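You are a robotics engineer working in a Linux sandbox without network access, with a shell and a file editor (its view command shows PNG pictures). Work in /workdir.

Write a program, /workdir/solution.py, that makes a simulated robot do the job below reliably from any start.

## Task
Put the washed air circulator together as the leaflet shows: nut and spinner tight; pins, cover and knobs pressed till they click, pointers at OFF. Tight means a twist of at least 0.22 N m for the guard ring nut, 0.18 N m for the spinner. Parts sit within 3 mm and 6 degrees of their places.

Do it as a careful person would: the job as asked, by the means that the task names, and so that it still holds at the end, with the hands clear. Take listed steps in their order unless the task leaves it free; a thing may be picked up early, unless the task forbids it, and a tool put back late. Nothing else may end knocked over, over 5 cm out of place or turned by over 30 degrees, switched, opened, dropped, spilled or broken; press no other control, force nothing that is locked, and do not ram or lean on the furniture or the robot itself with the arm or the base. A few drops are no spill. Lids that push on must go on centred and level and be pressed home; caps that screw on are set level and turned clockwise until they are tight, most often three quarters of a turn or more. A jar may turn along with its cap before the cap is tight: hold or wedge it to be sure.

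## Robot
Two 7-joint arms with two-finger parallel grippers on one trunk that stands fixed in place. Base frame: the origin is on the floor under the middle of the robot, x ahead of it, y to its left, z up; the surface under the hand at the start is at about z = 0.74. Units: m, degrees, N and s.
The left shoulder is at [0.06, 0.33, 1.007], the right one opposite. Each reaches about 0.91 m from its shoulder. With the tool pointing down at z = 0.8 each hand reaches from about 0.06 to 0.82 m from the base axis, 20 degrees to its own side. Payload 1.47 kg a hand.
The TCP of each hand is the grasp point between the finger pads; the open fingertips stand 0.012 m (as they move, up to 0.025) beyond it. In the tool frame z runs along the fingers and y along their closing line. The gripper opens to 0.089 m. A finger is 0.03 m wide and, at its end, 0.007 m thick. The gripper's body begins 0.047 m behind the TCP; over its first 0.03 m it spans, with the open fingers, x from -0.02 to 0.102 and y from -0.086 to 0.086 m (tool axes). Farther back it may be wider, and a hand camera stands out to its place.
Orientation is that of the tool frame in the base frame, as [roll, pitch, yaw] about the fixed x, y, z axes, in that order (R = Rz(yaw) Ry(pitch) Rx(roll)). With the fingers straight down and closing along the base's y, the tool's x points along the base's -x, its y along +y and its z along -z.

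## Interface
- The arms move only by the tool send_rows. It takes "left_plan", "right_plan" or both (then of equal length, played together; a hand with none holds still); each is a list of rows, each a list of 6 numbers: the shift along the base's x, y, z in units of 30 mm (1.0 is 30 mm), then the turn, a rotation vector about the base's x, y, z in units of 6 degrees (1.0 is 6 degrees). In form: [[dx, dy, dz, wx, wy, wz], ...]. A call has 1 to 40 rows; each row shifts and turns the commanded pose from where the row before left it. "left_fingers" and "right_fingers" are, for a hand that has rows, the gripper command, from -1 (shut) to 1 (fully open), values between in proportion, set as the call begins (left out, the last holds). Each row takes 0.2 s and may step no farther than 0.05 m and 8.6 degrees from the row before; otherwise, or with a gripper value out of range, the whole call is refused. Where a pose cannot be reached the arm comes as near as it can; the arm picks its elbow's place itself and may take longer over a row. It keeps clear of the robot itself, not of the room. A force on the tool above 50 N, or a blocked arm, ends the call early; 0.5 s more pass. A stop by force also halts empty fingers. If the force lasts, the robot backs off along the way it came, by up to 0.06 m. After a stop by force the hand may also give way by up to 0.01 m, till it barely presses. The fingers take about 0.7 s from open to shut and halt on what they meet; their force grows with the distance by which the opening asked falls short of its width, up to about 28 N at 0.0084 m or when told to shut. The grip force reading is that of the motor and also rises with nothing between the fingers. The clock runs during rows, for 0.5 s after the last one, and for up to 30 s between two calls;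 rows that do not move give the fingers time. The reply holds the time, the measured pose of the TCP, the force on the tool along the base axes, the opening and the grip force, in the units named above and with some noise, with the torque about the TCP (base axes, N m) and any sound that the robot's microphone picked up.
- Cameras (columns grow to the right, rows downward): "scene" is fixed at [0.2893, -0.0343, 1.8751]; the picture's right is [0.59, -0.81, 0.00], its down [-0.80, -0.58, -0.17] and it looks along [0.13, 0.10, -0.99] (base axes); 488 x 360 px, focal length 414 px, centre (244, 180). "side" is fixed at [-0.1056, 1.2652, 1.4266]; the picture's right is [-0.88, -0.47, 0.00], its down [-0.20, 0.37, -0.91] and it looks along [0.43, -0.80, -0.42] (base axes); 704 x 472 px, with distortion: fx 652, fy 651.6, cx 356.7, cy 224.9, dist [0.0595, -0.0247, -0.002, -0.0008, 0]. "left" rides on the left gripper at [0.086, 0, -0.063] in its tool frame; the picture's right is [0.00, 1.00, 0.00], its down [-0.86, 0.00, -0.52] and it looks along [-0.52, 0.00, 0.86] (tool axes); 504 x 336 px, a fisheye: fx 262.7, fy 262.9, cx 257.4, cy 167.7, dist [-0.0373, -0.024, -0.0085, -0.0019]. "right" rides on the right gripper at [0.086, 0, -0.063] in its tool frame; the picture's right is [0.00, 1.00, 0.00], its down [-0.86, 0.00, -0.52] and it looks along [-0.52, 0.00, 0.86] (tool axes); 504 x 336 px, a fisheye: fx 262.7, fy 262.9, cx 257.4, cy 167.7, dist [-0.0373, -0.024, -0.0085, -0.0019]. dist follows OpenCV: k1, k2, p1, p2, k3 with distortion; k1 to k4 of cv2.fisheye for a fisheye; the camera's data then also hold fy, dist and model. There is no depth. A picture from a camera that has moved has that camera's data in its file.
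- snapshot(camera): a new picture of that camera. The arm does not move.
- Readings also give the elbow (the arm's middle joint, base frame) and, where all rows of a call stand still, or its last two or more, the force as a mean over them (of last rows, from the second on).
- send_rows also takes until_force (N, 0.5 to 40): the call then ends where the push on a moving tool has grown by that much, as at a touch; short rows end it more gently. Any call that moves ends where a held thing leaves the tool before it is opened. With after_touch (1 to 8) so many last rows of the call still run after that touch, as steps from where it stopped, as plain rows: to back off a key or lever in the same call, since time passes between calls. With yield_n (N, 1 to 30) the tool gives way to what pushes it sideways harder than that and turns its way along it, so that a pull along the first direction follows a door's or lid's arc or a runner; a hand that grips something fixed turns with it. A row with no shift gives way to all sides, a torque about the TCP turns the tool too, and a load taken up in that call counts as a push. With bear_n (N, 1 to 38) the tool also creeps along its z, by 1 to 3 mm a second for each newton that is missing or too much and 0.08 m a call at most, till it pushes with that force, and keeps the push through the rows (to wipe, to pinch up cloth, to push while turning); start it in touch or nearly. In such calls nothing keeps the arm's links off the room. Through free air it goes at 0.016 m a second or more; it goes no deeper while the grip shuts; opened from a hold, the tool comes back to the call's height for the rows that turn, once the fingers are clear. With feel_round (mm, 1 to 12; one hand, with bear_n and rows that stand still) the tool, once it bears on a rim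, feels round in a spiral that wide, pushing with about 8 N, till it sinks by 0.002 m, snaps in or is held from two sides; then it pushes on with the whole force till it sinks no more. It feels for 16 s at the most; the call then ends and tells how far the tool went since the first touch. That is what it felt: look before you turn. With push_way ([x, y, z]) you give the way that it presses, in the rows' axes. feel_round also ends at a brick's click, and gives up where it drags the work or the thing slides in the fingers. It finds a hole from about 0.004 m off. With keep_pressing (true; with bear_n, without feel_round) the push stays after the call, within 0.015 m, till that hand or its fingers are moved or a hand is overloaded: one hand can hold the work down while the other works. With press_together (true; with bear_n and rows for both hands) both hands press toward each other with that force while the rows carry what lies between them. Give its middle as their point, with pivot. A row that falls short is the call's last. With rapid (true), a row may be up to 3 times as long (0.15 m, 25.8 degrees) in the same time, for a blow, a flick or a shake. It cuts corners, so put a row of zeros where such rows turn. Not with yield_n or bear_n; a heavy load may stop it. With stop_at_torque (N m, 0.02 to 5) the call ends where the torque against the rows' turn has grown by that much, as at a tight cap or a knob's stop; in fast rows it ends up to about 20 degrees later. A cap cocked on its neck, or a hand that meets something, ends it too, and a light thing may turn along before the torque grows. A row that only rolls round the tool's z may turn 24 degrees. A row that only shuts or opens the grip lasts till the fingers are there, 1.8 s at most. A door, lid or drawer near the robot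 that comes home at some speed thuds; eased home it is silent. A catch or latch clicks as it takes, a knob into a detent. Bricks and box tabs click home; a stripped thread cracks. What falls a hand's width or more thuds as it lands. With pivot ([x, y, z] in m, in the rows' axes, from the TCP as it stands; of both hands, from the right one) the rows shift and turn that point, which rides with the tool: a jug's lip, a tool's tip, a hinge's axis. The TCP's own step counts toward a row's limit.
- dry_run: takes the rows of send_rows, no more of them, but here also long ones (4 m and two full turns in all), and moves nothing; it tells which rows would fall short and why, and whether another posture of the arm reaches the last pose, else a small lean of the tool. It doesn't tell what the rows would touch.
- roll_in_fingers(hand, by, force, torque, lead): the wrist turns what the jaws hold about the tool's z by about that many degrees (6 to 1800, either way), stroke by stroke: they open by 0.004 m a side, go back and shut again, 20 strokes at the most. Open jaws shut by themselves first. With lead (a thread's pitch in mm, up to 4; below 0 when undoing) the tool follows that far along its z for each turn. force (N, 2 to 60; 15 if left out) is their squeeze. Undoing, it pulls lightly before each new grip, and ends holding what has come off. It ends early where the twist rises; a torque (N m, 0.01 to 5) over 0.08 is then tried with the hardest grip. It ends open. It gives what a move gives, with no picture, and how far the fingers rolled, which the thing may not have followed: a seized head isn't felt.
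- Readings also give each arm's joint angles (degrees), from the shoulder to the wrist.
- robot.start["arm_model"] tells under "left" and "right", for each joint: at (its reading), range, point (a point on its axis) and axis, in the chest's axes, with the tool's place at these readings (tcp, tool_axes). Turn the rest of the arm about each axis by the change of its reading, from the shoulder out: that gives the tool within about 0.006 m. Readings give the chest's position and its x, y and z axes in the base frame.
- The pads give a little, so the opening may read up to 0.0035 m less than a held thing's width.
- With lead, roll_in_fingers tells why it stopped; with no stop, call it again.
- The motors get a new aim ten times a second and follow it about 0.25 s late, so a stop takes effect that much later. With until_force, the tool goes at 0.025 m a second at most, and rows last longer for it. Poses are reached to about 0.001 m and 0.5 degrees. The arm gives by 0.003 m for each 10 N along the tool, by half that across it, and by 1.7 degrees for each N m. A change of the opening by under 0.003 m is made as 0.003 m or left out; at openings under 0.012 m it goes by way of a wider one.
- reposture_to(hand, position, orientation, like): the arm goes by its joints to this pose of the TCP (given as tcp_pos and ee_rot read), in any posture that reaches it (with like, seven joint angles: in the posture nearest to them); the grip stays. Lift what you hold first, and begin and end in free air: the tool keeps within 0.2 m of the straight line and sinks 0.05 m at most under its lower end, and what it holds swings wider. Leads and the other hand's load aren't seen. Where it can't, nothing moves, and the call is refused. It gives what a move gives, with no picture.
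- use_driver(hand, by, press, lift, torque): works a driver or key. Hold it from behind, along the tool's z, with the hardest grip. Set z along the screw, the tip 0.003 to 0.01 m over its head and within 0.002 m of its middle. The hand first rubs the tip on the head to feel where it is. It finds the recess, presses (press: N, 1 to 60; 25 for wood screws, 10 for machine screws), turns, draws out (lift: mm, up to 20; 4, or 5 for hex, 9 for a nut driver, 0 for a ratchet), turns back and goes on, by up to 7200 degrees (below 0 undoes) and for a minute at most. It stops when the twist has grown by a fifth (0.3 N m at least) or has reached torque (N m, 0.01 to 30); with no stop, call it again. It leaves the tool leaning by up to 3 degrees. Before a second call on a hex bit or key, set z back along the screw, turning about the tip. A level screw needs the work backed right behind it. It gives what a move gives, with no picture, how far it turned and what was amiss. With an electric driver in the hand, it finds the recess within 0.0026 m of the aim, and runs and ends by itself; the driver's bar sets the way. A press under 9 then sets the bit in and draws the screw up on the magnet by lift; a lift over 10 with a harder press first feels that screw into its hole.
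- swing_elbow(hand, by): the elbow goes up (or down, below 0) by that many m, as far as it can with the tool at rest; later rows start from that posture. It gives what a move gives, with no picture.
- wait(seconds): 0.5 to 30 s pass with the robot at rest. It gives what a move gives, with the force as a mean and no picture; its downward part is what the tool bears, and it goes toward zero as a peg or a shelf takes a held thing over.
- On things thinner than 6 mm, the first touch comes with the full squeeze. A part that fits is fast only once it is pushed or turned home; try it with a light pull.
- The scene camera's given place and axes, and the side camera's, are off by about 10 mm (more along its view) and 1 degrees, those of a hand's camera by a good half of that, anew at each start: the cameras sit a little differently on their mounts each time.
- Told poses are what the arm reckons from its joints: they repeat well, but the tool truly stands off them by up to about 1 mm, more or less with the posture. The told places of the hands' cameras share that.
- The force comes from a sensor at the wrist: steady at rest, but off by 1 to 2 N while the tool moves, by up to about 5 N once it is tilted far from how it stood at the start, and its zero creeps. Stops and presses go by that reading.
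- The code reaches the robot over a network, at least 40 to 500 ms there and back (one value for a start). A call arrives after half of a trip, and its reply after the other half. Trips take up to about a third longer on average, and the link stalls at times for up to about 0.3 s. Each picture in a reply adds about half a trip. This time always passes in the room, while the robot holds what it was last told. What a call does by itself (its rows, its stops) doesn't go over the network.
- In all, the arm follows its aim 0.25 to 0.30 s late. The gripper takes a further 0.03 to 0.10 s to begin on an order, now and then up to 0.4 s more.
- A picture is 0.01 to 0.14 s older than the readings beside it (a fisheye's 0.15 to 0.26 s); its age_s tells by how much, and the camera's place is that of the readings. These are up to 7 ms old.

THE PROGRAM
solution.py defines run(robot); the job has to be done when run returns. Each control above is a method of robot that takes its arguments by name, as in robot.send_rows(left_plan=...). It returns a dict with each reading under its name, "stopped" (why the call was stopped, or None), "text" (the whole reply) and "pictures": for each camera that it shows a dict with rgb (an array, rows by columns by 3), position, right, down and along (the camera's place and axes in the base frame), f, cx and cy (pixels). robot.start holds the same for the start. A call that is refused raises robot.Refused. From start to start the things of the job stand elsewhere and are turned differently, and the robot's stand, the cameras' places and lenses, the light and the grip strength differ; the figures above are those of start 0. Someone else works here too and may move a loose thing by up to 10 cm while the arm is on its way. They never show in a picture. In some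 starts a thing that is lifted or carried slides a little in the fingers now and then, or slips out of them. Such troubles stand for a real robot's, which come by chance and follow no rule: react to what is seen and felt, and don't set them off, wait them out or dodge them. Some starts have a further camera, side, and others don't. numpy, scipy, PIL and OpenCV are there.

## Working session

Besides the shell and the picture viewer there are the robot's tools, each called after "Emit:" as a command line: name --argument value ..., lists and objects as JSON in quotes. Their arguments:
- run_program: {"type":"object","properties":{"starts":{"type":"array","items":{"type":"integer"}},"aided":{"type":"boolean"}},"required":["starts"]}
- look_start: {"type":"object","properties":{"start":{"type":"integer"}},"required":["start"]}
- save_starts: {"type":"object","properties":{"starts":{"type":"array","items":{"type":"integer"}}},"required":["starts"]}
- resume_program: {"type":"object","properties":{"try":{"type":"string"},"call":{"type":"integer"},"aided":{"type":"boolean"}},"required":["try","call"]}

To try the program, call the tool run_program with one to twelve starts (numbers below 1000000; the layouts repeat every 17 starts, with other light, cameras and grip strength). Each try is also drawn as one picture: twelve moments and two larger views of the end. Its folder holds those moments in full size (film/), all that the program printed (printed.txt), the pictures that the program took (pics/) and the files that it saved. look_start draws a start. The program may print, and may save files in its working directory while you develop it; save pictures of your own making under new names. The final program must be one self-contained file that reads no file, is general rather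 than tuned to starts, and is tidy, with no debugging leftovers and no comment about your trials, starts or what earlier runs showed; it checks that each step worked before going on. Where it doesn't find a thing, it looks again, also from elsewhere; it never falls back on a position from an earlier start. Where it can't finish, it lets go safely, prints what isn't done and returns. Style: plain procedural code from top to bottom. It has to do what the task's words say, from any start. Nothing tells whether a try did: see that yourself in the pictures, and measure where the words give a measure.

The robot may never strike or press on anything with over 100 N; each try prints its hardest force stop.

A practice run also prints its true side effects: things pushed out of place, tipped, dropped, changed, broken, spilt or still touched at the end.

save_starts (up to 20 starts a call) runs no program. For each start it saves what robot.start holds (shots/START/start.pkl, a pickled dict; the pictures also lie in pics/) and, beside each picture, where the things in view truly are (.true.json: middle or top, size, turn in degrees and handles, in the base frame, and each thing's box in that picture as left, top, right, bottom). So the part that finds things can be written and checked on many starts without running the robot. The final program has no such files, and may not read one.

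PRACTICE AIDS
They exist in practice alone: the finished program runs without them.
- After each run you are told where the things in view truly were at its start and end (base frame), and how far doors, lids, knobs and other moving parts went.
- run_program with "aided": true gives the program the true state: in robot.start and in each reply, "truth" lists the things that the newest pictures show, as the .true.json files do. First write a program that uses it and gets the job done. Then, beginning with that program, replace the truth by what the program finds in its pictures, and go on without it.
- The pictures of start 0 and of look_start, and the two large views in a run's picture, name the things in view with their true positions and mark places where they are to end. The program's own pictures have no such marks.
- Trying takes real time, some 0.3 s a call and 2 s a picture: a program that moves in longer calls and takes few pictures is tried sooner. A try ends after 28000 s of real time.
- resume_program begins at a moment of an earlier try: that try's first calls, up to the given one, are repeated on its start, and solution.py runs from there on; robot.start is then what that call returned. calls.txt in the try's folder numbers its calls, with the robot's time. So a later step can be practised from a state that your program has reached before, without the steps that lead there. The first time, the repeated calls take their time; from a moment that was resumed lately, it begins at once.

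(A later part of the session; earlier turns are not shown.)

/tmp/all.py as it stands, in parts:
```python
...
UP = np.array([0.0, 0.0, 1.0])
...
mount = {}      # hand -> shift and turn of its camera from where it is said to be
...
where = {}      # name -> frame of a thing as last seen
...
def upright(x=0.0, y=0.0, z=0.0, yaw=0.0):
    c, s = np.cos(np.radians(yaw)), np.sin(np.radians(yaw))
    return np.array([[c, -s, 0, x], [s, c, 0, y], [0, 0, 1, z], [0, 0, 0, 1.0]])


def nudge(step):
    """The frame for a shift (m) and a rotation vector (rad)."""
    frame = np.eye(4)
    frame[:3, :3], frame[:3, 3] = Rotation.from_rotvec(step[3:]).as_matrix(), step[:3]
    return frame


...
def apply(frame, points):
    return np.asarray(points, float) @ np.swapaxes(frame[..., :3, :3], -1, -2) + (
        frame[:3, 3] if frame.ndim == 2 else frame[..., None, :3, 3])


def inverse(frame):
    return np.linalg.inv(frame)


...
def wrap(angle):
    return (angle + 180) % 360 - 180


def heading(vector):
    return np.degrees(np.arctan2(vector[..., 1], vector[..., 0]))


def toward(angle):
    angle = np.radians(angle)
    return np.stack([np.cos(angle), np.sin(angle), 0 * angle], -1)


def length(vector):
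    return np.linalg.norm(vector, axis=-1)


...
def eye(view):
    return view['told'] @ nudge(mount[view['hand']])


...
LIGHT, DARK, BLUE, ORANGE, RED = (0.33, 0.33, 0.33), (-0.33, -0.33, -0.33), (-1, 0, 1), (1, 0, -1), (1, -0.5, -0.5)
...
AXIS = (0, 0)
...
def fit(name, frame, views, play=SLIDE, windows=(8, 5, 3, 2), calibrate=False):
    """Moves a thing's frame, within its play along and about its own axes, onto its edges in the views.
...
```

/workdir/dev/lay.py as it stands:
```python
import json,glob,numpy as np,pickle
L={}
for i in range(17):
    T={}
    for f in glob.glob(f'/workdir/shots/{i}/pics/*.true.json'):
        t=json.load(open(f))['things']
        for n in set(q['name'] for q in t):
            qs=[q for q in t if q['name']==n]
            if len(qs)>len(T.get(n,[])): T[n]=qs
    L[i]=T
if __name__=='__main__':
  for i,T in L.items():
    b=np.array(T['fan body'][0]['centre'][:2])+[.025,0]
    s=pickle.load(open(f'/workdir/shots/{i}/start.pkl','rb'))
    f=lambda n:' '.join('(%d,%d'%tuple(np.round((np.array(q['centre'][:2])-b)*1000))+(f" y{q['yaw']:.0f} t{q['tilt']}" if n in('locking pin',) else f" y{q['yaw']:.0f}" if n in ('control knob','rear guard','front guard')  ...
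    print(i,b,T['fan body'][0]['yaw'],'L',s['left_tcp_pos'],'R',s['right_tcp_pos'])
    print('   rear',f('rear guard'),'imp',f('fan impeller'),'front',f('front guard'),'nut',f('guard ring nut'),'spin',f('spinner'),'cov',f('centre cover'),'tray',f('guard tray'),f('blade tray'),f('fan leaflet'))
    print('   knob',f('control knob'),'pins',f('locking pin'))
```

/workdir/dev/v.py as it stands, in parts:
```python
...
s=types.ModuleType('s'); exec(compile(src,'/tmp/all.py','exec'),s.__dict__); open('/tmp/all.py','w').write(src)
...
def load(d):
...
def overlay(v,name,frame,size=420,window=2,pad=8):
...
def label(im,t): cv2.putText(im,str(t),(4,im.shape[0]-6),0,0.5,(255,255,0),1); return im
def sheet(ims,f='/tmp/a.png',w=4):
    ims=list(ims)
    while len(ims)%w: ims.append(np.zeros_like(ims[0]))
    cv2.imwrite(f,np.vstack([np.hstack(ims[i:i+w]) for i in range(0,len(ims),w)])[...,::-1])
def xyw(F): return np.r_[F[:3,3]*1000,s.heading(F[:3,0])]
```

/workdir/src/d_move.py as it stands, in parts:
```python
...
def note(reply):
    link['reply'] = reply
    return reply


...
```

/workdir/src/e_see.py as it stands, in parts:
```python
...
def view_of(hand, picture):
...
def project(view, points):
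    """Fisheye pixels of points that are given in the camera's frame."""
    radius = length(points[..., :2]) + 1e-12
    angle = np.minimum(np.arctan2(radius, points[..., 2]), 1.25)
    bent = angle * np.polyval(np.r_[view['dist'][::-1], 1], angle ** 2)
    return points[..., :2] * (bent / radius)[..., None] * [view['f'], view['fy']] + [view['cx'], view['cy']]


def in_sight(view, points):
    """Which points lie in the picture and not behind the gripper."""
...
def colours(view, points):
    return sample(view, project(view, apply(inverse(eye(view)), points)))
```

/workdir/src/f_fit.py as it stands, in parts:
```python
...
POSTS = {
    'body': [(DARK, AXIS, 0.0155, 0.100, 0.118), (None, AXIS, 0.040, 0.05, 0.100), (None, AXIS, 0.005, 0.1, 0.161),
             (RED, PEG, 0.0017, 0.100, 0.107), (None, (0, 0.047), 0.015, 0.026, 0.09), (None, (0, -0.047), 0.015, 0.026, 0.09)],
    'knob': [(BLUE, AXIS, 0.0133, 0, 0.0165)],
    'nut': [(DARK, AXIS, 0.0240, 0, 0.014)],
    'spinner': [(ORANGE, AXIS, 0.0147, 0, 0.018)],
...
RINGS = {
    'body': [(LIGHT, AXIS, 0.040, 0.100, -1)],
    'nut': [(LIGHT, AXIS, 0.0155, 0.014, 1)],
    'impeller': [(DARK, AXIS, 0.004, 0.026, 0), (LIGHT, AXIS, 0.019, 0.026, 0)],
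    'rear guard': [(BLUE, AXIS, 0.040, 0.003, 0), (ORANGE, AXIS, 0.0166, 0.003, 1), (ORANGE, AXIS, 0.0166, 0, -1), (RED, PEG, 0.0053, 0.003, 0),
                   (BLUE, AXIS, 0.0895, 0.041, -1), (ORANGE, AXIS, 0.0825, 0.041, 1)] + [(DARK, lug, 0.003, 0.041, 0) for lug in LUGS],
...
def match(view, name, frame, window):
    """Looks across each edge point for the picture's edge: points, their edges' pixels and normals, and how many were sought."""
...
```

View /tmp/a.png

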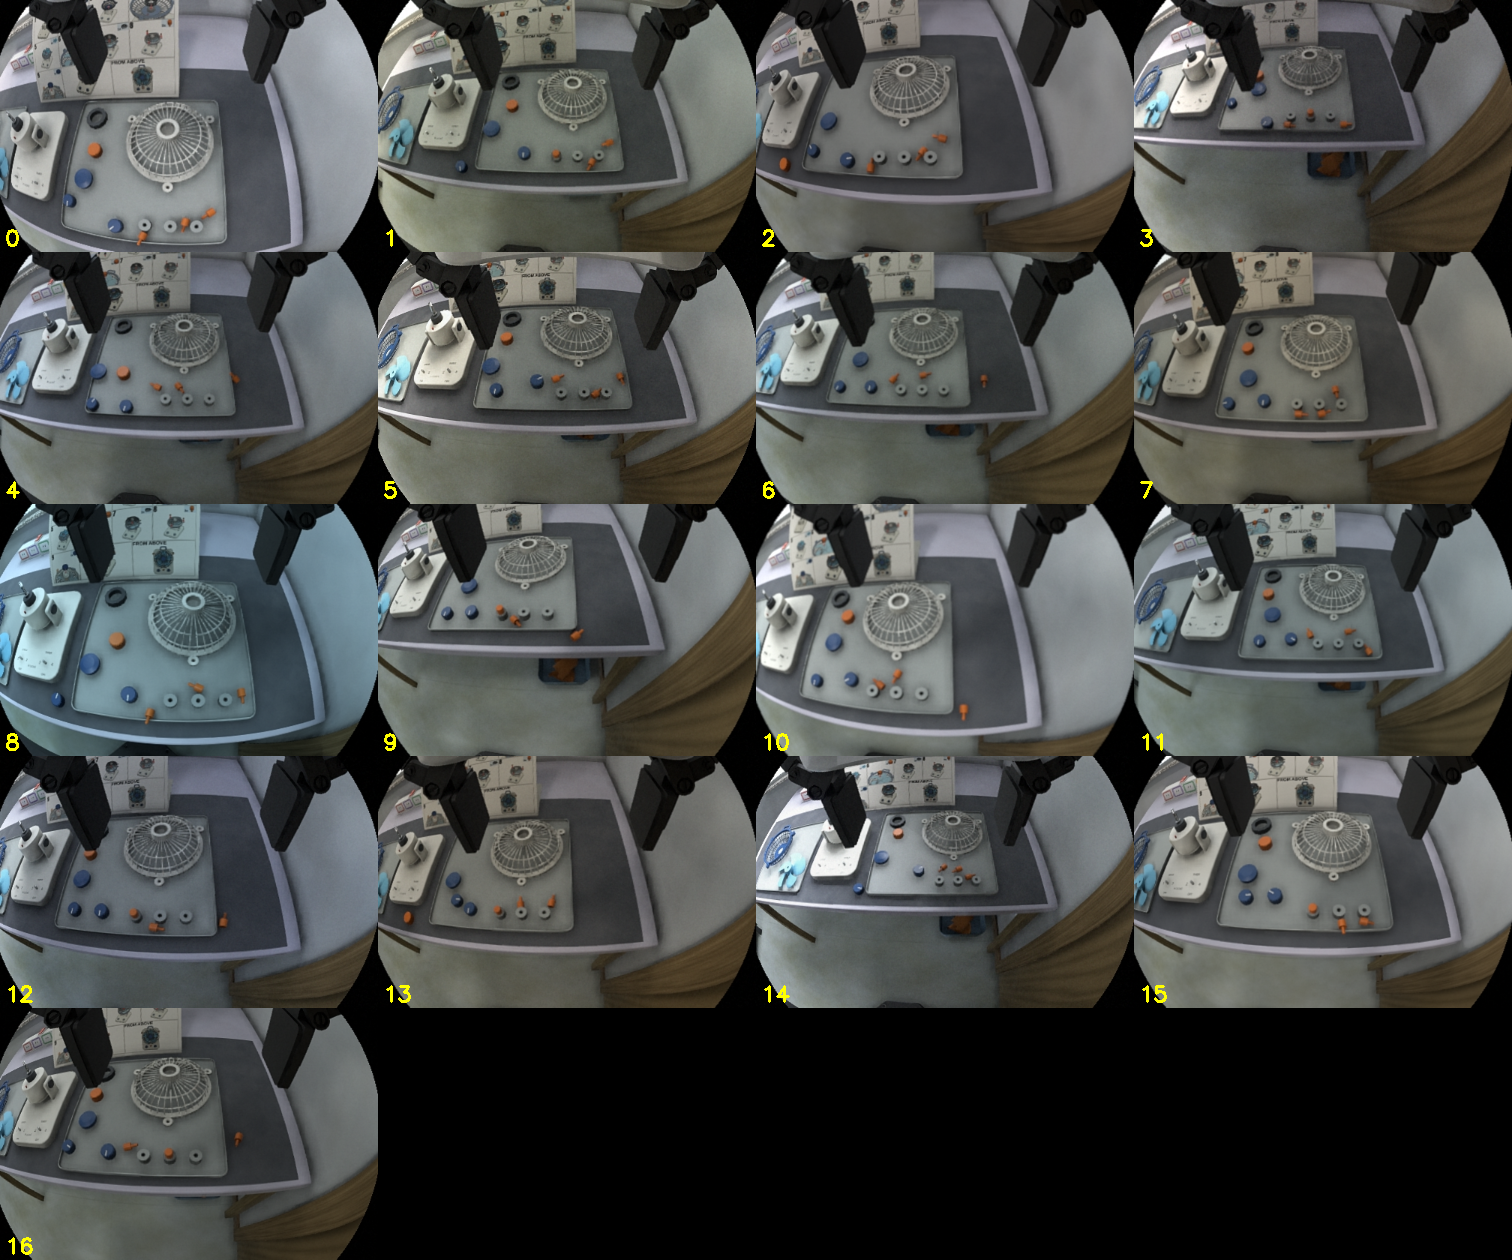

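```bash
cd /workdir; cat > src/g_find.py <<'E'
# ---------------------------------------------------------------- finding things in a picture

CYAN = (-1, 1, 0)
# Pairs of circles (tint, middle, height, inner radius, outer radius) between which a thing stands out.
MARKS = {
    'body': [(DARK, AXIS, 0.109, 0.008, 0.030)] + [(LIGHT, (-0.11, y), 0.025, 0.018, 0.042) for y in (-0.055, 0.055)],
    'tray': [(LIGHT, (x, y), 0.008, 0.014, 0.036) for x in (-0.13, 0.13) for y in (-0.14, 0.14)],
    'knob': [(BLUE, AXIS, 0.009, 0.010, 0.020)],
    'cover': [(BLUE, AXIS, 0.012, 0.018, 0.027)],
    'spinner': [(ORANGE, AXIS, 0.009, 0.012, 0.021)],
    'pin': [(ORANGE, AXIS, 0.007, 0.005, 0.013)],
    'nut': [(DARK, AXIS, 0.008, 0.020, 0.031), (DARK, AXIS, 0.008, 0.020, 0.004)],
    'impeller': [(CYAN, AXIS, 0.026, 0.013, 0.086), (CYAN, AXIS, 0.015, 0.06, 0.086), (LIGHT, AXIS, 0.026, 0.01, 0.001)],
    'rear guard': [(BLUE, AXIS, 0.003, 0.022, 0.011), (BLUE, AXIS, 0.038, 0.086, 0.1)],
    'front guard': [(LIGHT, AXIS, 0.054, 0.018, 0.008), (LIGHT, AXIS, 0.007, 0.086, 0.097)],
}
# What tells a thing's turn: (tint, radius, height, where it lies in the thing's frame).
POINTERS = {'knob': (LIGHT, 0.008, 0.0165, [180]), 'rear guard': (RED, 0.0315, 0.003, [180]),
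            'front guard': (LIGHT, 0.104, 0.009, [180, -60, 60]), 'pin': (ORANGE, 0.015, 0.007, [180])}


def shade(view, points, tint):
    return np.log(np.maximum(colours(view, points), 0) + 8) @ np.array(tint, np.float32)


def spots(view, shape, around, reach, step=0.003):
    """Frames near `around` at which a thing stands out in the view, the likeliest first, with their scores."""
    across = np.arange(-reach, reach + 1e-9, step)
    grid = np.stack(np.meshgrid(across, across, [0]), -1)[:, :, 0]
    ring = toward(np.arange(0, 360, 30.0))
    score = np.zeros(grid.shape[:2], np.float32)
    for tint, middle, height, inner, outer in MARKS[shape]:
        middles = apply(around, grid + np.r_[middle, height])
        within, without = (shade(view, (middles[:, :, None] + r * ring).reshape(len(grid), -1, 3), tint) for r in (inner, outer))
        contrast = np.tanh((within - without) / 0.5).reshape(score.shape + (-1,)).mean(-1)
        score += contrast * in_sight(view, middles) / len(MARKS[shape])
    smooth = cv2.GaussianBlur(score, (0, 0), 0.7)
    peaks = (smooth == cv2.dilate(smooth, np.ones((5, 5)))) & (score > 0.15)
    order = np.argsort(-score[peaks])
    return [(around @ upright(*at), value) for at, value in zip(grid[peaks][order], score[peaks][order])]


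def turned(view, shape, frame):
    """The frame, turned about its axis to where the thing's pointer is seen."""
    if shape not in POINTERS:
        return frame
    tint, radius, height, angles = POINTERS[shape]
    turns = np.arange(-180, 180.0) / len(angles)
    points = apply(frame, radius * toward(turns[:, None] + angles) + height * UP)
    values, seen = shade(view, points, tint), in_sight(view, points)
    values = np.where(seen, values, np.median(values)).mean(1)
    weights = np.maximum(values - (values.max() + np.median(values)) / 2, 0) * (abs(wrap((turns - turns[values.argmax()]) * len(angles))) < 40)
    return frame @ upright(yaw=heading(weights @ toward(turns * len(angles))) / len(angles))


E
cat > dev/t2.py <<'E'
from v import *
from lay import L
# body from start pictures
for S in range(17):
    st=pickle.load(open(f'/workdir/shots/{S}/start.pkl','rb')); s.note(st); b=np.array(L[S]['fan body'][0]['centre'][:2])+[.025,0]
    o=[]
    for h in s.HANDS:
        s.mount[h]=np.zeros(6); v=s.view_of(h,st['pictures'][h]); t=time.time()
        sp=s.spots(v,'body',s.upright(0.6,0.05,0.74),0.3,0.005)
        F,q=s.fit('body',sp[0][0],[v],s.FLAT,(10,6,4,3))
        o.append(f"{h} {xyw(sp[0][0])[:2]-b*1000} {sp[0][1]:.2f} next {sp[1][1] if len(sp)>1 else 0:.2f} fit {(xyw(F)-np.r_[b*1000,740,0])[[0,1,3]]} {q:.2f} t{time.time()-t:.1f}")
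    print(S,*o)
E
cd dev; python t2.py
```

```text
0 left [-5.  0.] 0.64 next 0.48 fit [ 0.11 -0.85 -1.83] 0.38 t0.4 right [0. 0.] 0.63 next 0.43 fit [6.46 6.59 0.44] 0.85 t0.4
1 left [-10.  -5.] 0.60 next 0.50 fit [-2.61 -5.58 -0.11] 0.74 t0.4 right [-20. -30.] 0.59 next 0.55 fit [-14.28 -24.45   1.72] 0.57 t0.4
2 left [-10.  -5.] 0.62 next 0.51 fit [-2.25 -5.35 -0.81] 0.84 t0.4 right [-15.  -5.] 0.63 next 0.46 fit [-5.58  6.55  1.58] 0.78 t0.4
3 left [-17.  -5.] 0.63 next 0.50 fit [-7.18 -7.48 -0.39] 0.60 t0.3 right [-22. -30.] 0.65 next 0.52 fit [-21.07 -29.83  -1.12] 0.67 t0.3
4 left [-5. -5.] 0.64 next 0.47 fit [ 1.3  -6.96 -0.67] 0.93 t0.3 right [-5. -5.] 0.66 next 0.47 fit [3.02 1.84 0.85] 0.78 t0.4
5 left [-10.  -5.] 0.57 next 0.48 fit [-3.16 -4.98 -0.5 ] 0.85 t0.4 right [-15. -15.] 0.58 next 0.43 fit [-12.44 -13.9    0.79] 0.76 t0.4
6 left [-5.  7.] 0.59 next 0.48 fit [ 0.68  6.52 -0.82] 0.81 t0.4 right [-20. -13.] 0.66 next 0.47 fit [-10.83  -4.95  -0.36] 0.76 t0.4
7 left [-3. -1.] 0.62 next 0.48 fit [ 3.38 -3.12 -0.47] 0.94 t0.4 right [ 7. 19.] 0.59 next 0.45 fit [13.74 24.63 -1.28] 0.91 t0.4
8 left [-10.   0.] 0.64 next 0.49 fit [-2.8  -2.76  0.2 ] 0.88 t0.4 right [0. 5.] 0.59 next 0.49 fit [ 4.5   9.72 -2.72] 0.71 t0.4
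9 left [-5.  0.] 0.61 next 0.48 fit [ 8.57 -0.35  0.77] 0.73 t0.4 right [-5.  5.] 0.60 next 0.45 fit [10.43 22.49  1.15] 0.73 t0.4
10 left [-5. -5.] 0.64 next 0.53 fit [ 4.8  -5.72 -1.11] 0.76 t0.4 right [ -5. -15.] 0.65 next 0.52 fit [-1.93 -8.8  -1.18] 0.55 t0.4
11 left [-15.   0.] 0.64 next 0.49 fit [-9.37 -3.04 -0.74] 0.76 t0.4 right [-15. -15.] 0.63 next 0.50 fit [ -7.72 -13.28  -0.17] 0.83 t0.3
12 left [-10.   5.] 0.67 next 0.48 fit [1.39 3.32 0.24] 0.93 t0.4 right [-15. -10.] 0.68 next 0.47 fit [-3.55  1.86 -0.1 ] 0.74 t0.3
13 left [-5.  0.] 0.65 next 0.54 fit [9.14 0.27 0.29] 0.84 t0.3 right [-25. -15.] 0.64 next 0.50 fit [-18.98  -7.13   0.31] 0.84 t0.3
14 left [-15.   0.] 0.58 next 0.56 fit [-6.54 -0.86  0.89] 0.54 t0.3 right [ -60. -205.] 0.50 next 0.49 fit [ -46.07 -205.08    7.69] 0.27 t0.4
15 left [-5. -5.] 0.62 next 0.52 fit [ 8.39 -6.16  0.33] 0.76 t0.4 right [ -5. -10.] 0.62 next 0.54 fit [ 5.17 -2.51 -0.43] 0.88 t0.4
16 left [-16.  -5.] 0.65 next 0.51 fit [-1.2  -6.23 -1.33] 0.90 t0.4 right [-1.  5.] 0.57 next 0.48 fit [10.49 15.84  0.56] 0.82 t0.4
```

```bash
cd /workdir; cat >> dev/v.py <<'E'
from scipy.spatial.transform import Rotation
NAMES={'fan body':'body','rear guard':'rear guard','fan impeller':'impeller','front guard':'front guard','guard ring nut':'nut','spinner':'spinner','centre cover':'cover','locking pin':'pin','control knob':'knob','guard tray':'tray','blade tray':'tray'}
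def truth_frames(T):
    out=[]
    for t in T:
        k=NAMES.get(t['name'])
        if not k: continue
        c=np.array(t['centre'],float); yaw=t['yaw']+90; z=t['foot_top_z'][0]
        off={'body':0.025,'rear guard':-0.0043,'front guard':0.009}.get(k,0)
        F=s.upright(c[0],c[1],z,yaw)@s.upright(off)
        if k=='pin' and t['tilt']>45:
            F=s.upright(*c,t['yaw'])@s.nudge(np.r_[0,0,0,0,np.radians(t['tilt']),0])@s.upright(z=-0.0135)
        out.append((k,F,t))
    return out
def calibrate(V,hands='LR'):
    for H in hands:
        vs=[V[f'{H}cal{i}'] for i in range(6)]
        B=[F for k,F,t in truth_frames(vs[2]['truth']) if k=='body'][0]
        F,q=s.fit('body',B,vs,s.FLAT,(20,14,9,6,4,3,2,2),True); s.where['body']=F
E
cat > dev/t3.py <<'E'
from v import *
for S in (3,9,14):
    V=load(f'/workdir/runs/017_start{S}'); calibrate(V); B=s.where['body']
    for n,ks,c in (('Rsurvey0',('knob','cover','spinner','nut','front guard','pin','tray'),(-0.05,-0.2)),('Rsurvey1',('knob','cover','spinner','nut','front guard','pin','tray'),(-0.05,-0.3)),('Lsurvey',('rear guard','impeller','tray'),(-0.03,0.3))):
        v=V[n]; TF=truth_frames(v['truth'])
        for k in ks:
            t=time.time(); sp=s.spots(v,k,B@s.upright(*c,0.004*(k!='tray')),0.2 if k!='tray' else 0.15); o=[]
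            for F,sc in sp[:4 if k in('pin','knob') else 3]:
                d=[(np.linalg.norm((G-F)[:2,3]),kk) for kk,G,_ in TF if kk!='tray' or k=='tray']; dm,km=min(d)
                q=s.fit(k,s.turned(v,k,F),[v],s.FLAT,(4,3,2))[1] if k!='pin' else 0
                o.append(f"{sc:.2f}/{q:.2f} {km if dm<0.03 else '-'} {dm*1000:.0f} |")
            print(S,n,k.ljust(12),*o,f'{time.time()-t:.1f}s')
E
cd dev; python t3.py
```

```text
3 Rsurvey0 knob         0.79/0.77 knob 3 | 0.77/0.94 knob 0 | 0.50/0.37 cover 8 | 0.46/0.37 cover 8 | 0.3s
3 Rsurvey0 cover        0.77/0.95 cover 1 | 0.33/0.20 knob 13 | 0.33/0.30 knob 7 | 0.3s
3 Rsurvey0 spinner      0.92/0.83 spinner 1 | 0.49/0.50 pin 15 | 0.49/0.31 pin 14 | 0.3s
3 Rsurvey0 nut          0.65/0.30 body 20 | 0.62/0.35 nut 8 | 0.62/0.40 body 22 | 0.5s
3 Rsurvey0 front guard  0.66/0.84 front guard 2 | 0.43/0.34 - 37 | 0.42/0.19 - 94 | 0.5s
3 Rsurvey0 pin          0.95/0.00 pin 16 | 0.50/0.00 spinner 10 | 0.49/0.00 spinner 11 | 0.47/0.00 spinner 9 | 0.1s
3 Rsurvey0 tray         0.37/0.81 tray 2 | 0.30/0.21 - 35 | 0.29/0.20 - 35 | 0.4s
3 Rsurvey1 knob         0.74/0.83 knob 4 | 0.66/0.81 knob 1 | 0.58/0.26 cover 10 | 0.28/0.17 pin 17 | 0.2s
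3 Rsurvey1 cover        0.69/0.85 cover 2 | 0.33/0.33 knob 10 | 0.30/0.20 pin 26 | 0.2s
3 Rsurvey1 spinner      0.98/0.89 spinner 3 | 0.47/0.33 pin 12 | 0.45/0.31 pin 15 | 0.2s
3 Rsurvey1 nut          0.80/0.52 nut 8 | 0.55/0.17 - 44 | 0.54/0.17 - 35 | 0.3s
3 Rsurvey1 front guard  0.77/0.97 front guard 2 | 0.51/0.23 nut 23 | 0.44/0.17 - 40 | 0.4s
3 Rsurvey1 pin          0.97/0.00 pin 6 | 0.91/0.00 pin 18 | 0.84/0.00 pin 17 | 0.58/0.00 spinner 12 | 0.2s
3 Rsurvey1 tray         0.40/0.82 tray 2 | 0.38/0.24 tray 17 | 0.36/0.27 - 61 | 0.5s
3 Lsurvey rear guard   0.75/0.79 rear guard 1 | 0.32/0.16 - 53 | 0.30/0.16 - 83 | 0.4s
3 Lsurvey impeller     0.63/0.96 impeller 3 | 0.50/0.26 impeller 27 | 0.48/0.28 impeller 26 | 0.4s
3 Lsurvey tray         0.42/0.24 tray 10 | 0.40/0.24 - 115 | 0.39/0.23 - 111 | 0.5s
9 Rsurvey0 knob         0.82/0.97 knob 1 | 0.66/0.97 knob 2 | 0.53/0.31 cover 10 | 0.30/0.26 pin 28 | 0.3s
9 Rsurvey0 cover        0.81/1.00 cover 2 | 0.38/0.30 pin 27 | 0.30/0.28 knob 9 | 0.2s
9 Rsurvey0 spinner      0.98/0.75 spinner 2 | 0.51/0.41 - 74 | 0.46/0.40 pin 22 | 0.2s
9 Rsurvey0 nut          0.76/0.52 nut 5 | 0.62/0.53 body 20 | 0.57/0.25 - 70 | 0.4s
9 Rsurvey0 front guard  0.65/0.81 front guard 0 | 0.52/0.14 - 34 | 0.48/0.14 - 61 | 0.4s
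9 Rsurvey0 pin          0.92/0.00 pin 9 | 0.82/0.00 pin 17 | 0.56/0.00 spinner 9 | 0.54/0.00 spinner 10 | 0.2s
9 Rsurvey0 tray         0.36/0.16 cover 12 | 0.35/0.53 tray 4 | 0.35/0.34 tray 10 | 0.4s
9 Rsurvey1 knob         0.72/0.91 knob 1 | 0.65/0.86 knob 3 | 0.55/0.37 cover 12 | 0.41/0.20 - 30 | 0.3s
9 Rsurvey1 cover        0.76/0.93 cover 0 | 0.35/0.26 - 37 | 0.33/0.31 knob 7 | 0.2s
9 Rsurvey1 spinner      0.94/1.00 spinner 3 | 0.49/0.19 pin 7 | 0.42/0.28 pin 15 | 0.2s
9 Rsurvey1 nut          0.84/0.57 nut 6 | 0.54/0.54 cover 0 | 0.54/0.20 - 64 | 0.4s
9 Rsurvey1 front guard  0.70/0.96 front guard 2 | 0.56/0.28 nut 21 | 0.44/0.25 - 38 | 0.4s
9 Rsurvey1 pin          0.94/0.00 pin 20 | 0.93/0.00 pin 6 | 0.88/0.00 pin 13 | 0.57/0.00 spinner 10 | 0.2s
9 Rsurvey1 tray         0.42/0.85 tray 4 | 0.42/0.30 tray 12 | 0.40/0.22 - 30 | 0.5s
9 Lsurvey rear guard   0.69/0.84 rear guard 1 | 0.32/0.16 - 50 | 0.32/0.20 - 53 | 0.4s
9 Lsurvey impeller     0.63/1.00 impeller 4 | 0.49/0.28 impeller 26 | 0.47/0.38 impeller 27 | 0.4s
9 Lsurvey tray         0.41/0.29 - 64 | 0.40/0.20 tray 12 | 0.39/0.34 - 139 | 0.3s
14 Rsurvey0 knob         0.79/0.89 knob 3 | 0.74/0.75 knob 2 | 0.61/0.20 cover 8 | 0.59/0.17 cover 9 | 0.2s
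14 Rsurvey0 cover        0.79/0.83 cover 2 | 0.29/0.28 knob 8 | 0.29/0.22 knob 10 | 0.1s
14 Rsurvey0 spinner      0.88/0.75 spinner 2 | 0.22/0.11 - 35 | 0.22/0.06 cover 26 | 0.1s
14 Rsurvey0 nut          0.70/0.36 body 19 | 0.60/0.41 - 55 | 0.59/0.49 - 57 | 0.4s
14 Rsurvey0 front guard  0.70/0.80 front guard 0 | 0.46/0.36 - 38 | 0.45/0.13 - 58 | 0.4s
14 Rsurvey0 pin          0.53/0.00 spinner 10 | 0.38/0.00 spinner 10 | 0.29/0.00 cover 28 | 0.28/0.00 cover 29 | 0.1s
14 Rsurvey0 tray         0.39/0.35 tray 10 | 0.37/0.99 tray 2 | 0.35/0.13 - 79 | 0.3s
14 Rsurvey1 knob         0.76/0.94 knob 3 | 0.70/0.83 knob 3 | 0.63/0.43 cover 14 | 0.44/0.51 cover 6 | 0.2s
14 Rsurvey1 cover        0.77/0.93 cover 2 | 0.43/0.35 knob 7 | 0.42/0.35 knob 8 | 0.2s
14 Rsurvey1 spinner      0.96/1.00 spinner 3 | 0.40/0.25 pin 15 | 0.40/0.14 pin 16 | 0.1s
14 Rsurvey1 nut          0.85/0.50 nut 5 | 0.55/0.18 - 94 | 0.54/0.22 - 90 | 0.4s
14 Rsurvey1 front guard  0.73/0.95 front guard 2 | 0.47/0.26 - 43 | 0.47/0.24 - 33 | 0.4s
14 Rsurvey1 pin          0.97/0.00 pin 20 | 0.92/0.00 pin 20 | 0.90/0.00 pin 17 | 0.57/0.00 spinner 14 | 0.1s
14 Rsurvey1 tray         0.50/1.00 tray 5 | 0.37/0.25 - 52 | 0.32/0.36 - 37 | 0.5s
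14 Lsurvey rear guard   0.86/0.69 rear guard 3 | 0.34/0.18 - 53 | 0.33/0.13 - 50 | 0.5s
14 Lsurvey impeller     0.63/1.00 impeller 3 | 0.51/0.34 impeller 26 | 0.51/0.21 - 32 | 0.5s
14 Lsurvey tray         0.34/0.15 tray 17 | 0.31/0.24 - 109 | 0.30/0.17 - 142 | 0.4s
```

```bash
cd /workdir; cat > dev/t4.py <<'E'
from v import *
ims=[]
for S in (3,14):
    V=load(f'/workdir/runs/017_start{S}'); calibrate(V); B=s.where['body']
    for n,k in (('Rnut','nut'),('Rsurvey0','nut'),('Rpins1','pin'),('Lsurvey','tray')):
        v=V[n]; G=[F for kk,F,t in truth_frames(v['truth']) if kk==k]
        G=sorted(G,key=lambda F:s.length(s.apply(s.inverse(s.eye(v)),F[:3,3])[:2]))
        for F in G[:3 if k=='pin' else 1]: ims.append(label(overlay(v,k,F,380,3,14),f'{S} {n}'))
    print([ (t['centre'],t['yaw'],t['tilt']) for t in V['Rpins1']['truth'] if t['name']=='locking pin'])
sheet(ims,w=4)
E
cd dev; python t4.py
```

```text
[([0.544, -0.159, 0.751], 75.0, 91), ([0.566, -0.205, 0.76], -90.0, 0), ([0.546, -0.285, 0.751], 92.0, 91)]
[([0.608, -0.222, 0.751], -41.0, 91), ([0.604, -0.259, 0.751], -62.0, 91), ([0.585, -0.293, 0.751], 112.0, 91)]
```

View /tmp/a.png

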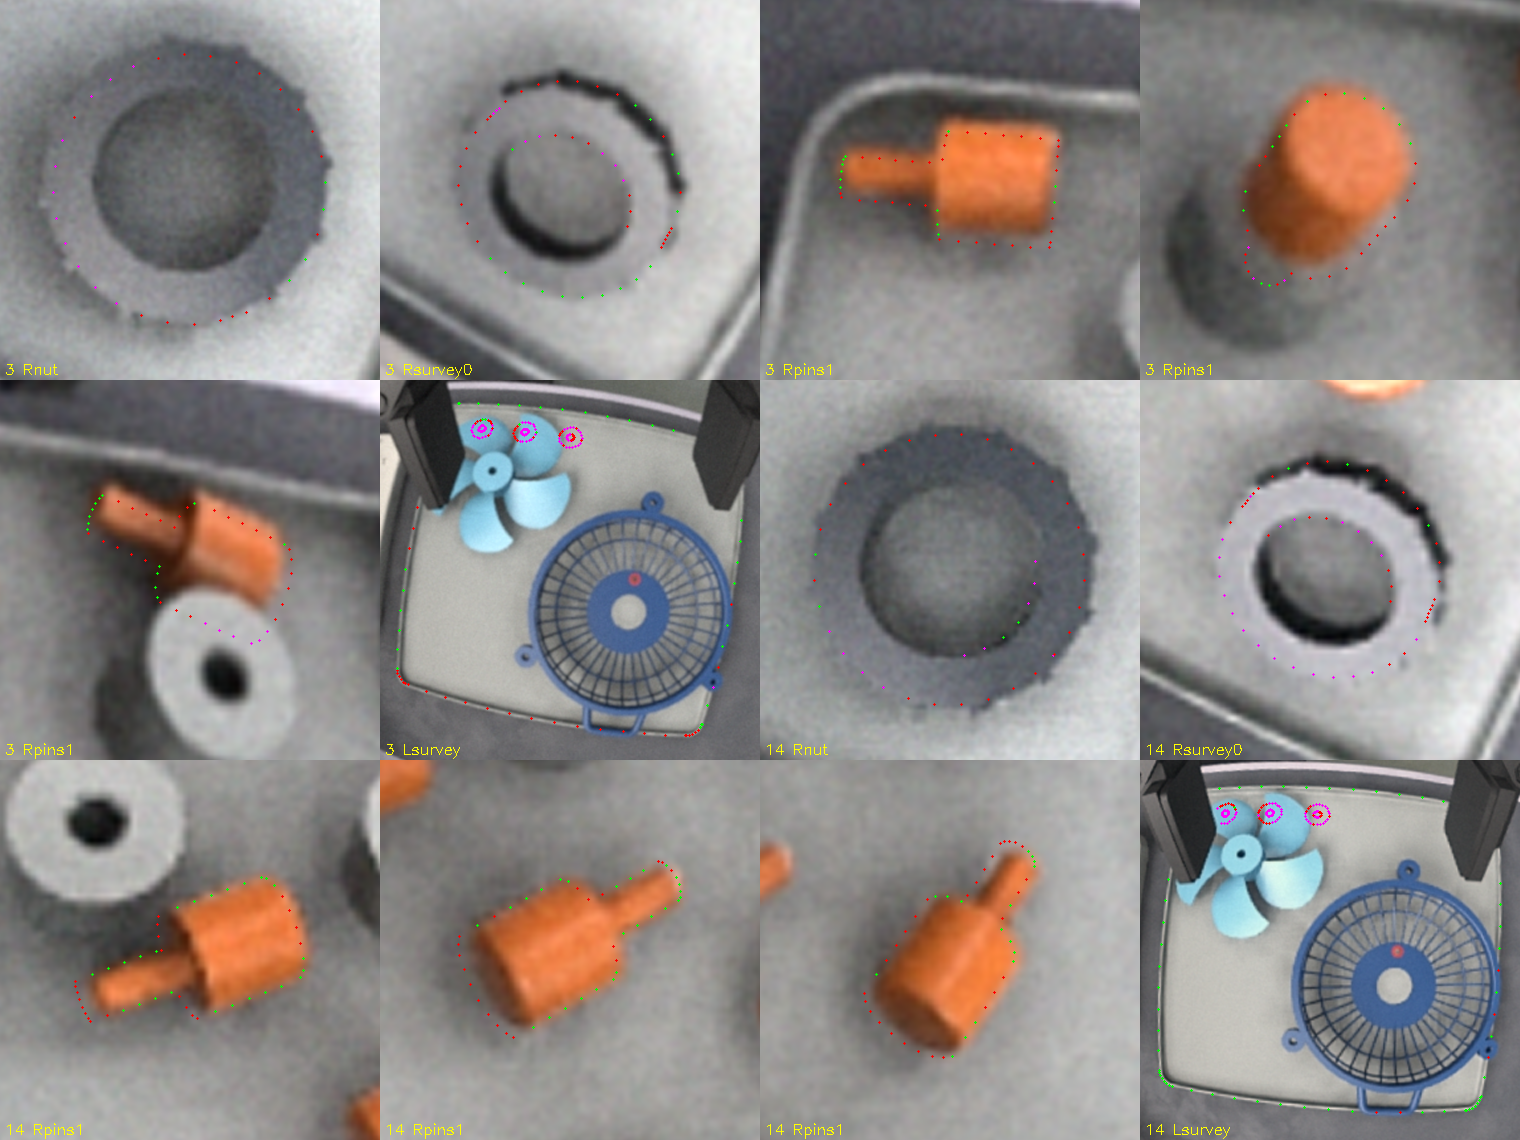

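```bash
cd /workdir; python - <<'E'
import re
p='src/f_fit.py'; t=open(p).read()
t=t.replace("""    'nut': [(LIGHT, AXIS, 0.0155, 0.014, 1)],""","""    'nut': [(LIGHT, AXIS, 0.0155, 0.014, 1), (DARK, AXIS, 0.0155, 0.014, -1), (LIGHT, AXIS, 0.024, 0.014, 1)],
    'socket': [(LIGHT, AXIS, 0.011, 0.016, 0), (DARK, AXIS, 0.0034, 0.016, 0)],""")
t=re.sub(r"    'tray': \[\(LIGHT, at.*\n","",t)
open(p,'w').write(t)
E
cat > dev/t5.py <<'E'
from v import *
from scipy.optimize import least_squares
D=[]
for S in (3,9,14):
    V=load(f'/workdir/runs/017_start{S}'); calibrate(V)
    for v in V.values(): v['told']=s.eye(v)
    D.append(V)
for h in s.HANDS: s.mount[h]=np.zeros(6)
def study(k,maxd=0.3):
    inst=[]
    for V in D:
        G={}
        for n,v in V.items():
            if not v.get('truth'): continue
            TF=truth_frames(v['truth'])
            if k=='socket': TF=[('socket',F@s.upright(*a,0.004),t) for kk,F,t in TF if t['name']=='guard tray' for a in s.SOCKETS]
            for kk,F,t in TF:
                c=s.apply(s.inverse(s.eye(v)),F[:3,3])
                if kk==k and s.length(c)<maxd and c[2]>0.75*s.length(c) and (k!='pin' or t['tilt']>45): G.setdefault((v['hand'],)+tuple(np.round(F[:2,3],3)),[F,[]])[1].append(v)
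        for F,vs in G.values():
            if len(vs)<2: continue
            play=s.FLAT if k!='pin' else (0.001,0.01,0.01,0.2,0.02,0)
            F2,q=s.fit(k,F,vs,play,(5,3,2,2)); inst.append((F2,vs)); print('   ',k,len(vs),(F2-F)[:3,3]*1000,'yaw %.1f'%s.wrap(s.heading(F2[:3,0 if k!='pin' else 2])-s.heading(F[:3,0 if k!='pin' else 2])),round(q,2))
    R,P=s.RINGS.get(k,[]),s.POSTS.get(k,[])
    hid=[(None,)+p[1:] for p in P]
    items=[('ring',r) for r in R]+[('post',p) for p in P if p[0]]
    for ty,it in items:
        if k in s.RINGS: s.RINGS[k]=[it] if ty=='ring' else []
        s.POSTS[k]=hid+([it] if ty=='post' else [])
        M=[(F,v,s.match(v,k,F,3)) for F,vs in inst for v in vs]
        def res(x):
            o=[]
            for F,v,(p,u,a,n) in M:
                if not len(p): continue
                nr=(p-np.r_[it[1],0])*[1,1,0]; nr/=s.length(nr)[:,None]
                up=p[:,2]>it[-1]-1e-5 if ty=='post' else np.ones(len(p),bool); lo=p[:,2]<it[-2]+1e-5 if ty=='post' else ~up
                q=p+1e-3*(x[0]*nr+(x[1]*up+x[2]*lo)[:,None]*s.UP+np.r_[x[3:5],0])
                o.append(((s.project(v,s.apply(s.inverse(s.eye(v))@F,q))-u)*a).sum(1))
            return np.concatenate(o+[x*0.3])
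        r=least_squares(res,np.zeros(5),loss='cauchy',f_scale=0.4); e=res(r.x)[:-5]; n=sum(m[2][3] for m in M)
        print(k,ty,it[0],np.round(it[1],4).tolist(),it[2:],'dr,dtop,dbot,dx,dy',r.x,'share %.2f -> %.2f'%((abs(res(np.zeros(5))[:-5])<0.8).sum()/n,(abs(e)<0.8).sum()/n),'mad %.2f'%np.median(abs(e)))
    if k in s.RINGS: s.RINGS[k]=R
    s.POSTS[k]=P
for k in sys.argv[1:]: study(k,0.4 if k in('impeller','rear guard') else 0.3)
E
cd dev; python t5.py knob cover spinner nut pin socket impeller 'rear guard' 'front guard'
```

```text
    knob 3 [-0.75 -0.9   0.  ] yaw -1.2 0.76
    knob 2 [-0.48 -0.75  0.  ] yaw -0.0 0.87
    knob 2 [-0.29  0.35  0.  ] yaw 0.0 0.69
    knob 3 [-0.14  0.24  0.  ] yaw 0.2 0.88
    knob 5 [-0.08  1.08  0.  ] yaw -2.1 0.81
knob post (-1, 0, 1) [0, 0] (0.0133, 0, 0.0165) dr,dtop,dbot,dx,dy [ 0.09 -0.41  1.31 -0.03 -0.02] share 0.78 -> 0.83 mad 0.29
    cover 5 [-0.43 -1.26  0.  ] yaw 0.8 0.69
    cover 5 [-0.55  0.65  0.  ] yaw 0.2 0.83
    cover 3 [-0.43  0.65  0.  ] yaw 1.9 0.82
cover post (-1, 0, 1) [0, 0] (0.021, 0.007, 0.015) dr,dtop,dbot,dx,dy [-0.31  0.99  0.89 -0.04  0.05] share 0.68 -> 0.78 mad 0.38Traceback (most recent call last):
  File "/workdir/dev/t5.py", line 44, in <module>
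    for k in sys.argv[1:]: study(k,0.4 if k in('impeller','rear guard') else 0.3)
                           ~~~~~^^^^^^^^^^^^^^^^^^^^^^^^^^^^^^^^^^^^^^^^^^^^^^^^^
  File "/workdir/dev/t5.py", line 30, in study
    M=[(F,v,s.match(v,k,F,3)) for F,vs in inst for v in vs]
            ~~~~~~~^^^^^^^^^
  File "/tmp/all.py", line 406, in match
    profile = sum((sample(view, lines + k * along[:, None]) * tints[:, None]).sum(-1) for k in (-1, 0, 1)) / 3
              ~~~^^^^^^^^^^^^^^^^^^^^^^^^^^^^^^^^^^^^^^^^^^^^^^^^^^^^^^^^^^^^^^^^^^^^^^^^^^^^^^^^^^^^^^^^^
  File "/tmp/all.py", line 406, in <genexpr>
    profile = sum((sample(view, lines + k * along[:, None]) * tints[:, None]).sum(-1) for k in (-1, 0, 1)) / 3
                   ~~~~~~^^^^^^^^^^^^^^^^^^^^^^^^^^^^^^^^^^
  File "/tmp/all.py", line 308, in sample
    return cv2.remap(view['rgb'], pixels[..., 0], pixels[..., 1], cv2.INTER_CUBIC)
           ~~~~~~~~~^^^^^^^^^^^^^^^^^^^^^^^^^^^^^^^^^^^^^^^^^^^^^^^^^^^^^^^^^^^^^^
cv2.error: OpenCV(4.12.0) /io/opencv/modules/imgproc/src/imgwarp.cpp:1703: error: (-215:Assertion failed) !_map1.empty() in function 'remap'
```

```bash
cd /workdir/dev; sed -i 's/M=\[(F,v,s.match(v,k,F,3)) for F,vs in inst for v in vs\]/M=[(F,v,s.match(v,k,F,3)) for F,vs in inst for v in vs if len(s.edges(k,s.inverse(s.inverse(s.eye(v))@F)[:3,3])[0])]/' t5.py; python t5.py cover spinner nut pin socket impeller 'rear guard' 'front guard'
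```

```text
    cover 5 [-0.43 -1.26  0.  ] yaw 0.8 0.69
    cover 5 [-0.55  0.65  0.  ] yaw 0.2 0.83
    cover 3 [-0.43  0.65  0.  ] yaw 1.9 0.82
cover post (-1, 0, 1) [0, 0] (0.021, 0.007, 0.015) dr,dtop,dbot,dx,dy [-0.31  0.99  0.89 -0.04  0.05] share 0.68 -> 0.78 mad 0.38
cover post (-1, 0, 1) [0, 0] (0.014, 0, 0.007) dr,dtop,dbot,dx,dy [0. 0. 0. 0. 0.] share nan -> nan mad nan
    spinner 5 [-1.34 -1.07  0.  ] yaw -2.9 0.78
    spinner 3 [-0.3   0.86  0.  ] yaw -2.1 0.89
    spinner 3 [0.05 0.98 0.  ] yaw -1.2 0.92
spinner post (1, 0, -1) [0, 0] (0.0147, 0, 0.018) dr,dtop,dbot,dx,dy [ 0.04 -0.89  1.12  0.02 -0.07] share 0.79 -> 0.84 mad 0.35
    nut 4 [-2.21 -2.14  0.  ] yaw 0.3 0.42
    nut 2 [-0.41  0.9   0.  ] yaw -4.3 0.33
    nut 2 [ 0.11 -0.19  0.  ] yaw 0.0 0.37
nut ring (0.33, 0.33, 0.33) [0, 0] (0.0155, 0.014, 1) dr,dtop,dbot,dx,dy [-1.48 -3.9   0.    0.44  1.24] share 0.48 -> 0.50 mad 0.35
nut ring (-0.33, -0.33, -0.33) [0, 0] (0.0155, 0.014, -1) dr,dtop,dbot,dx,dy [-0.07  1.85 -0.    0.03  0.23] share 0.43 -> 0.62 mad 0.42
nut ring (0.33, 0.33, 0.33) [0, 0] (0.024, 0.014, 1) dr,dtop,dbot,dx,dy [ 0.57 -0.63  0.    0.37  0.43] share 0.67 -> 0.85 mad 0.27
nut post (-0.33, -0.33, -0.33) [0, 0] (0.024, 0, 0.014) dr,dtop,dbot,dx,dy [1.49 0.04 2.15 0.14 0.17] share 0.28 -> 0.63 mad 0.51
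    pin 3 [-1.31 -2.18  1.76] yaw -0.7 0.59
    pin 2 [-0.97  0.48 -0.05] yaw -2.8 0.72
    pin 3 [-4.28  0.37 -0.66] yaw 16.2 0.21
    pin 2 [1.18 1.58 0.45] yaw -12.5 0.19
    pin 6 [ 0.67  0.76 -0.99] yaw -1.3 0.65
    pin 7 [-0.    0.63  0.73] yaw -0.4 0.66
    pin 5 [-0.69  1.52 -0.52] yaw -1.1 0.61
pin post (1, 0, -1) [0, 0] (0.007, 0.013, 0.027) dr,dtop,dbot,dx,dy [-0.28 -1.03  0.08 -0.11  0.01] share 0.59 -> 0.76 mad 0.31
pin post (1, 0, -1) [0, 0] (0.00275, 0, 0.013) dr,dtop,dbot,dx,dy [-0.32 -0.    0.96 -0.67  0.  ] share 0.55 -> 0.70 mad 0.39
    socket 4 [-1.12 -0.5   0.  ] yaw 0.0 0.85
    socket 4 [-0.8   0.26  0.  ] yaw 0.0 0.23
    socket 2 [-1.13 -0.41  0.  ] yaw -0.1 0.78
    socket 5 [-0.44  0.73  0.  ] yaw -3.7 0.26
    socket 5 [-0.58  0.79  0.  ] yaw 0.0 0.87
    socket 3 [-0.77  0.72  0.  ] yaw 0.0 0.8
    socket 4 [-0.28  1.02  0.  ] yaw 0.0 0.95
    socket 5 [-0.44  1.01  0.  ] yaw 0.0 0.9
    socket 3 [-0.42  0.74  0.  ] yaw 0.0 0.89
socket ring (0.33, 0.33, 0.33) [0, 0] (0.011, 0.016, 0) dr,dtop,dbot,dx,dy [ 0.02  0.77 -0.    0.18 -0.13] share 0.73 -> 0.79 mad 0.22
socket ring (-0.33, -0.33, -0.33) [0, 0] (0.0034, 0.016, 0) dr,dtop,dbot,dx,dy [-0.12  0.19  0.    0.25  0.06] share 0.68 -> 0.71 mad 0.31
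    impeller 8 [-2.26  0.24  0.  ] yaw -0.0 0.79
    impeller 4 [-4.36 -1.47  0.  ] yaw -0.0 0.87
    impeller 7 [-2.89 -0.04  0.  ] yaw 0.0 0.94
    impeller 2 [-3.84  0.55  0.  ] yaw 0.0 0.89
    impeller 7 [-3.74  0.36  0.  ] yaw 2.8 0.9
    impeller 4 [-3.45  1.27  0.  ] yaw 0.0 0.88
impeller ring (-0.33, -0.33, -0.33) [0, 0] (0.004, 0.026, 0) dr,dtop,dbot,dx,dy [-0.37  0.29 -0.    0.07 -0.17] share 0.90 -> 0.93 mad 0.21
impeller ring (0.33, 0.33, 0.33) [0, 0] (0.019, 0.026, 0) dr,dtop,dbot,dx,dy [ 0.07  0.28  0.    0.13 -0.11] share 0.86 -> 0.85 mad 0.21
    rear guard 2 [1.14 0.06 0.  ] yaw 0.2 0.77
    rear guard 2 [ 0.53 -0.28  0.  ] yaw -0.2 0.84
    rear guard 2 [-0.2   0.02  0.  ] yaw -0.1 0.85
rear guard ring (-1, 0, 1) [0, 0] (0.04, 0.003, 0) dr,dtop,dbot,dx,dy [-0.03  0.43  0.   -0.    0.12] share 0.97 -> 0.97 mad 0.21
rear guard ring (1, 0, -1) [0, 0] (0.0166, 0.003, 1) dr,dtop,dbot,dx,dy [ 0.06  0.05 -0.   -0.04  0.1 ] share 1.00 -> 1.00 mad 0.14
rear guard ring (1, 0, -1) [0, 0] (0.0166, 0, -1) dr,dtop,dbot,dx,dy [ 0.02  1.98  0.   -0.04  0.18] share 0.93 -> 1.00 mad 0.11
rear guard ring (1, -0.5, -0.5) [-0.0315, 0.0] (0.0053, 0.003, 0) dr,dtop,dbot,dx,dy [ 0.11  0.49 -0.   -0.06  0.06] share 1.00 -> 1.00 mad 0.15
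rear guard ring (-1, 0, 1) [0, 0] (0.0895, 0.041, -1) dr,dtop,dbot,dx,dy [-0.34 -0.31  0.    0.05  0.11] share 0.75 -> 0.90 mad 0.21
rear guard ring (1, 0, -1) [0, 0] (0.0825, 0.041, 1) dr,dtop,dbot,dx,dy [0. 0. 0. 0. 0.] share nan -> nan mad nan
rear guard ring (-0.33, -0.33, -0.33) [-0.098, 0.0] (0.003, 0.041, 0) dr,dtop,dbot,dx,dy [-0.38 -1.1   0.    0.02 -0.02] share 0.59 -> 0.69 mad 0.41
rear guard ring (-0.33, -0.33, -0.33) [0.049, -0.0849] (0.003, 0.041, 0) dr,dtop,dbot,dx,dy [ 0.08 -0.36 -0.    0.36  0.24] share 0.66 -> 0.72 mad 0.28
rear guard ring (-0.33, -0.33, -0.33) [0.049, 0.0849] (0.003, 0.041, 0) dr,dtop,dbot,dx,dy [-0.19 -1.79 -0.    0.59  0.07] share 0.56 -> 0.69 mad 0.53
    front guard 7 [-0.67 -1.11  0.  ] yaw -0.0 0.8
    front guard 5 [-0.57  0.78  0.  ] yaw -0.1 0.81
    front guard 7 [-0.21  0.9   0.  ] yaw -0.1 0.82
front guard ring (0.33, 0.33, 0.33) [0, 0] (0.021, 0.054, 0) dr,dtop,dbot,dx,dy [ 0.16  0.41  0.    0.03 -0.07] share 0.91 -> 0.97 mad 0.21
front guard ring (-0.33, -0.33, -0.33) [0, 0] (0.0145, 0.054, 0) dr,dtop,dbot,dx,dy [-0.4  -0.57  0.    0.04  0.18] share 0.65 -> 0.87 mad 0.30
front guard ring (0.33, 0.33, 0.33) [0, 0] (0.0895, 0.005, 1) dr,dtop,dbot,dx,dy [-0.25  0.29  0.   -0.35 -0.04] share 0.70 -> 0.72 mad 0.38
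front guard ring (-0.33, -0.33, -0.33) [-0.098, 0.0] (0.003, 0.01, 0) dr,dtop,dbot,dx,dy [-0.03 -1.24  0.   -0.21  0.04] share 0.84 -> 0.97 mad 0.24
front guard ring (-0.33, -0.33, -0.33) [0.049, -0.0849] (0.003, 0.01, 0) dr,dtop,dbot,dx,dy [ 0.15 -0.91  0.    0.19 -0.12] share 0.80 -> 0.85 mad 0.30
front guard ring (-0.33, -0.33, -0.33) [0.049, 0.0849] (0.003, 0.01, 0) dr,dtop,dbot,dx,dy [ 0.12 -0.92  0.    0.17  0.08] share 0.78 -> 0.89 mad 0.32
front guard ring (0.33, 0.33, 0.33) [-0.098, 0.0] (0.009, 0.01, -1) dr,dtop,dbot,dx,dy [ 0.45 -0.74  0.   -0.41 -0.1 ] share 0.85 -> 0.96 mad 0.15
front guard ring (0.33, 0.33, 0.33) [0.049, -0.0849] (0.009, 0.01, -1) dr,dtop,dbot,dx,dy [ 0.46 -0.49 -0.    0.06 -0.35] share 0.82 -> 0.96 mad 0.19
front guard ring (0.33, 0.33, 0.33) [0.049, 0.0849] (0.009, 0.01, -1) dr,dtop,dbot,dx,dy [ 0.44 -0.78  0.    0.1   0.14] share 0.93 -> 0.96 mad 0.19/workdir/dev/t5.py:41: RuntimeWarning: invalid value encountered in scalar divide
  print(k,ty,it[0],np.round(it[1],4).tolist(),it[2:],'dr,dtop,dbot,dx,dy',r.x,'share %.2f -> %.2f'%((abs(res(np.zeros(5))[:-5])<0.8).sum()/n,(abs(e)<0.8).sum()/n),'mad %.2f'%np.median(abs(e)))
numpy/_core/fromnumeric.py:3860: RuntimeWarning: Mean of empty slice.
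  return _methods._mean(a, axis=axis, dtype=dtype,
numpy/_core/_methods.py:144: RuntimeWarning: invalid value encountered in scalar divide
  ret = ret.dtype.type(ret / rcount)
```

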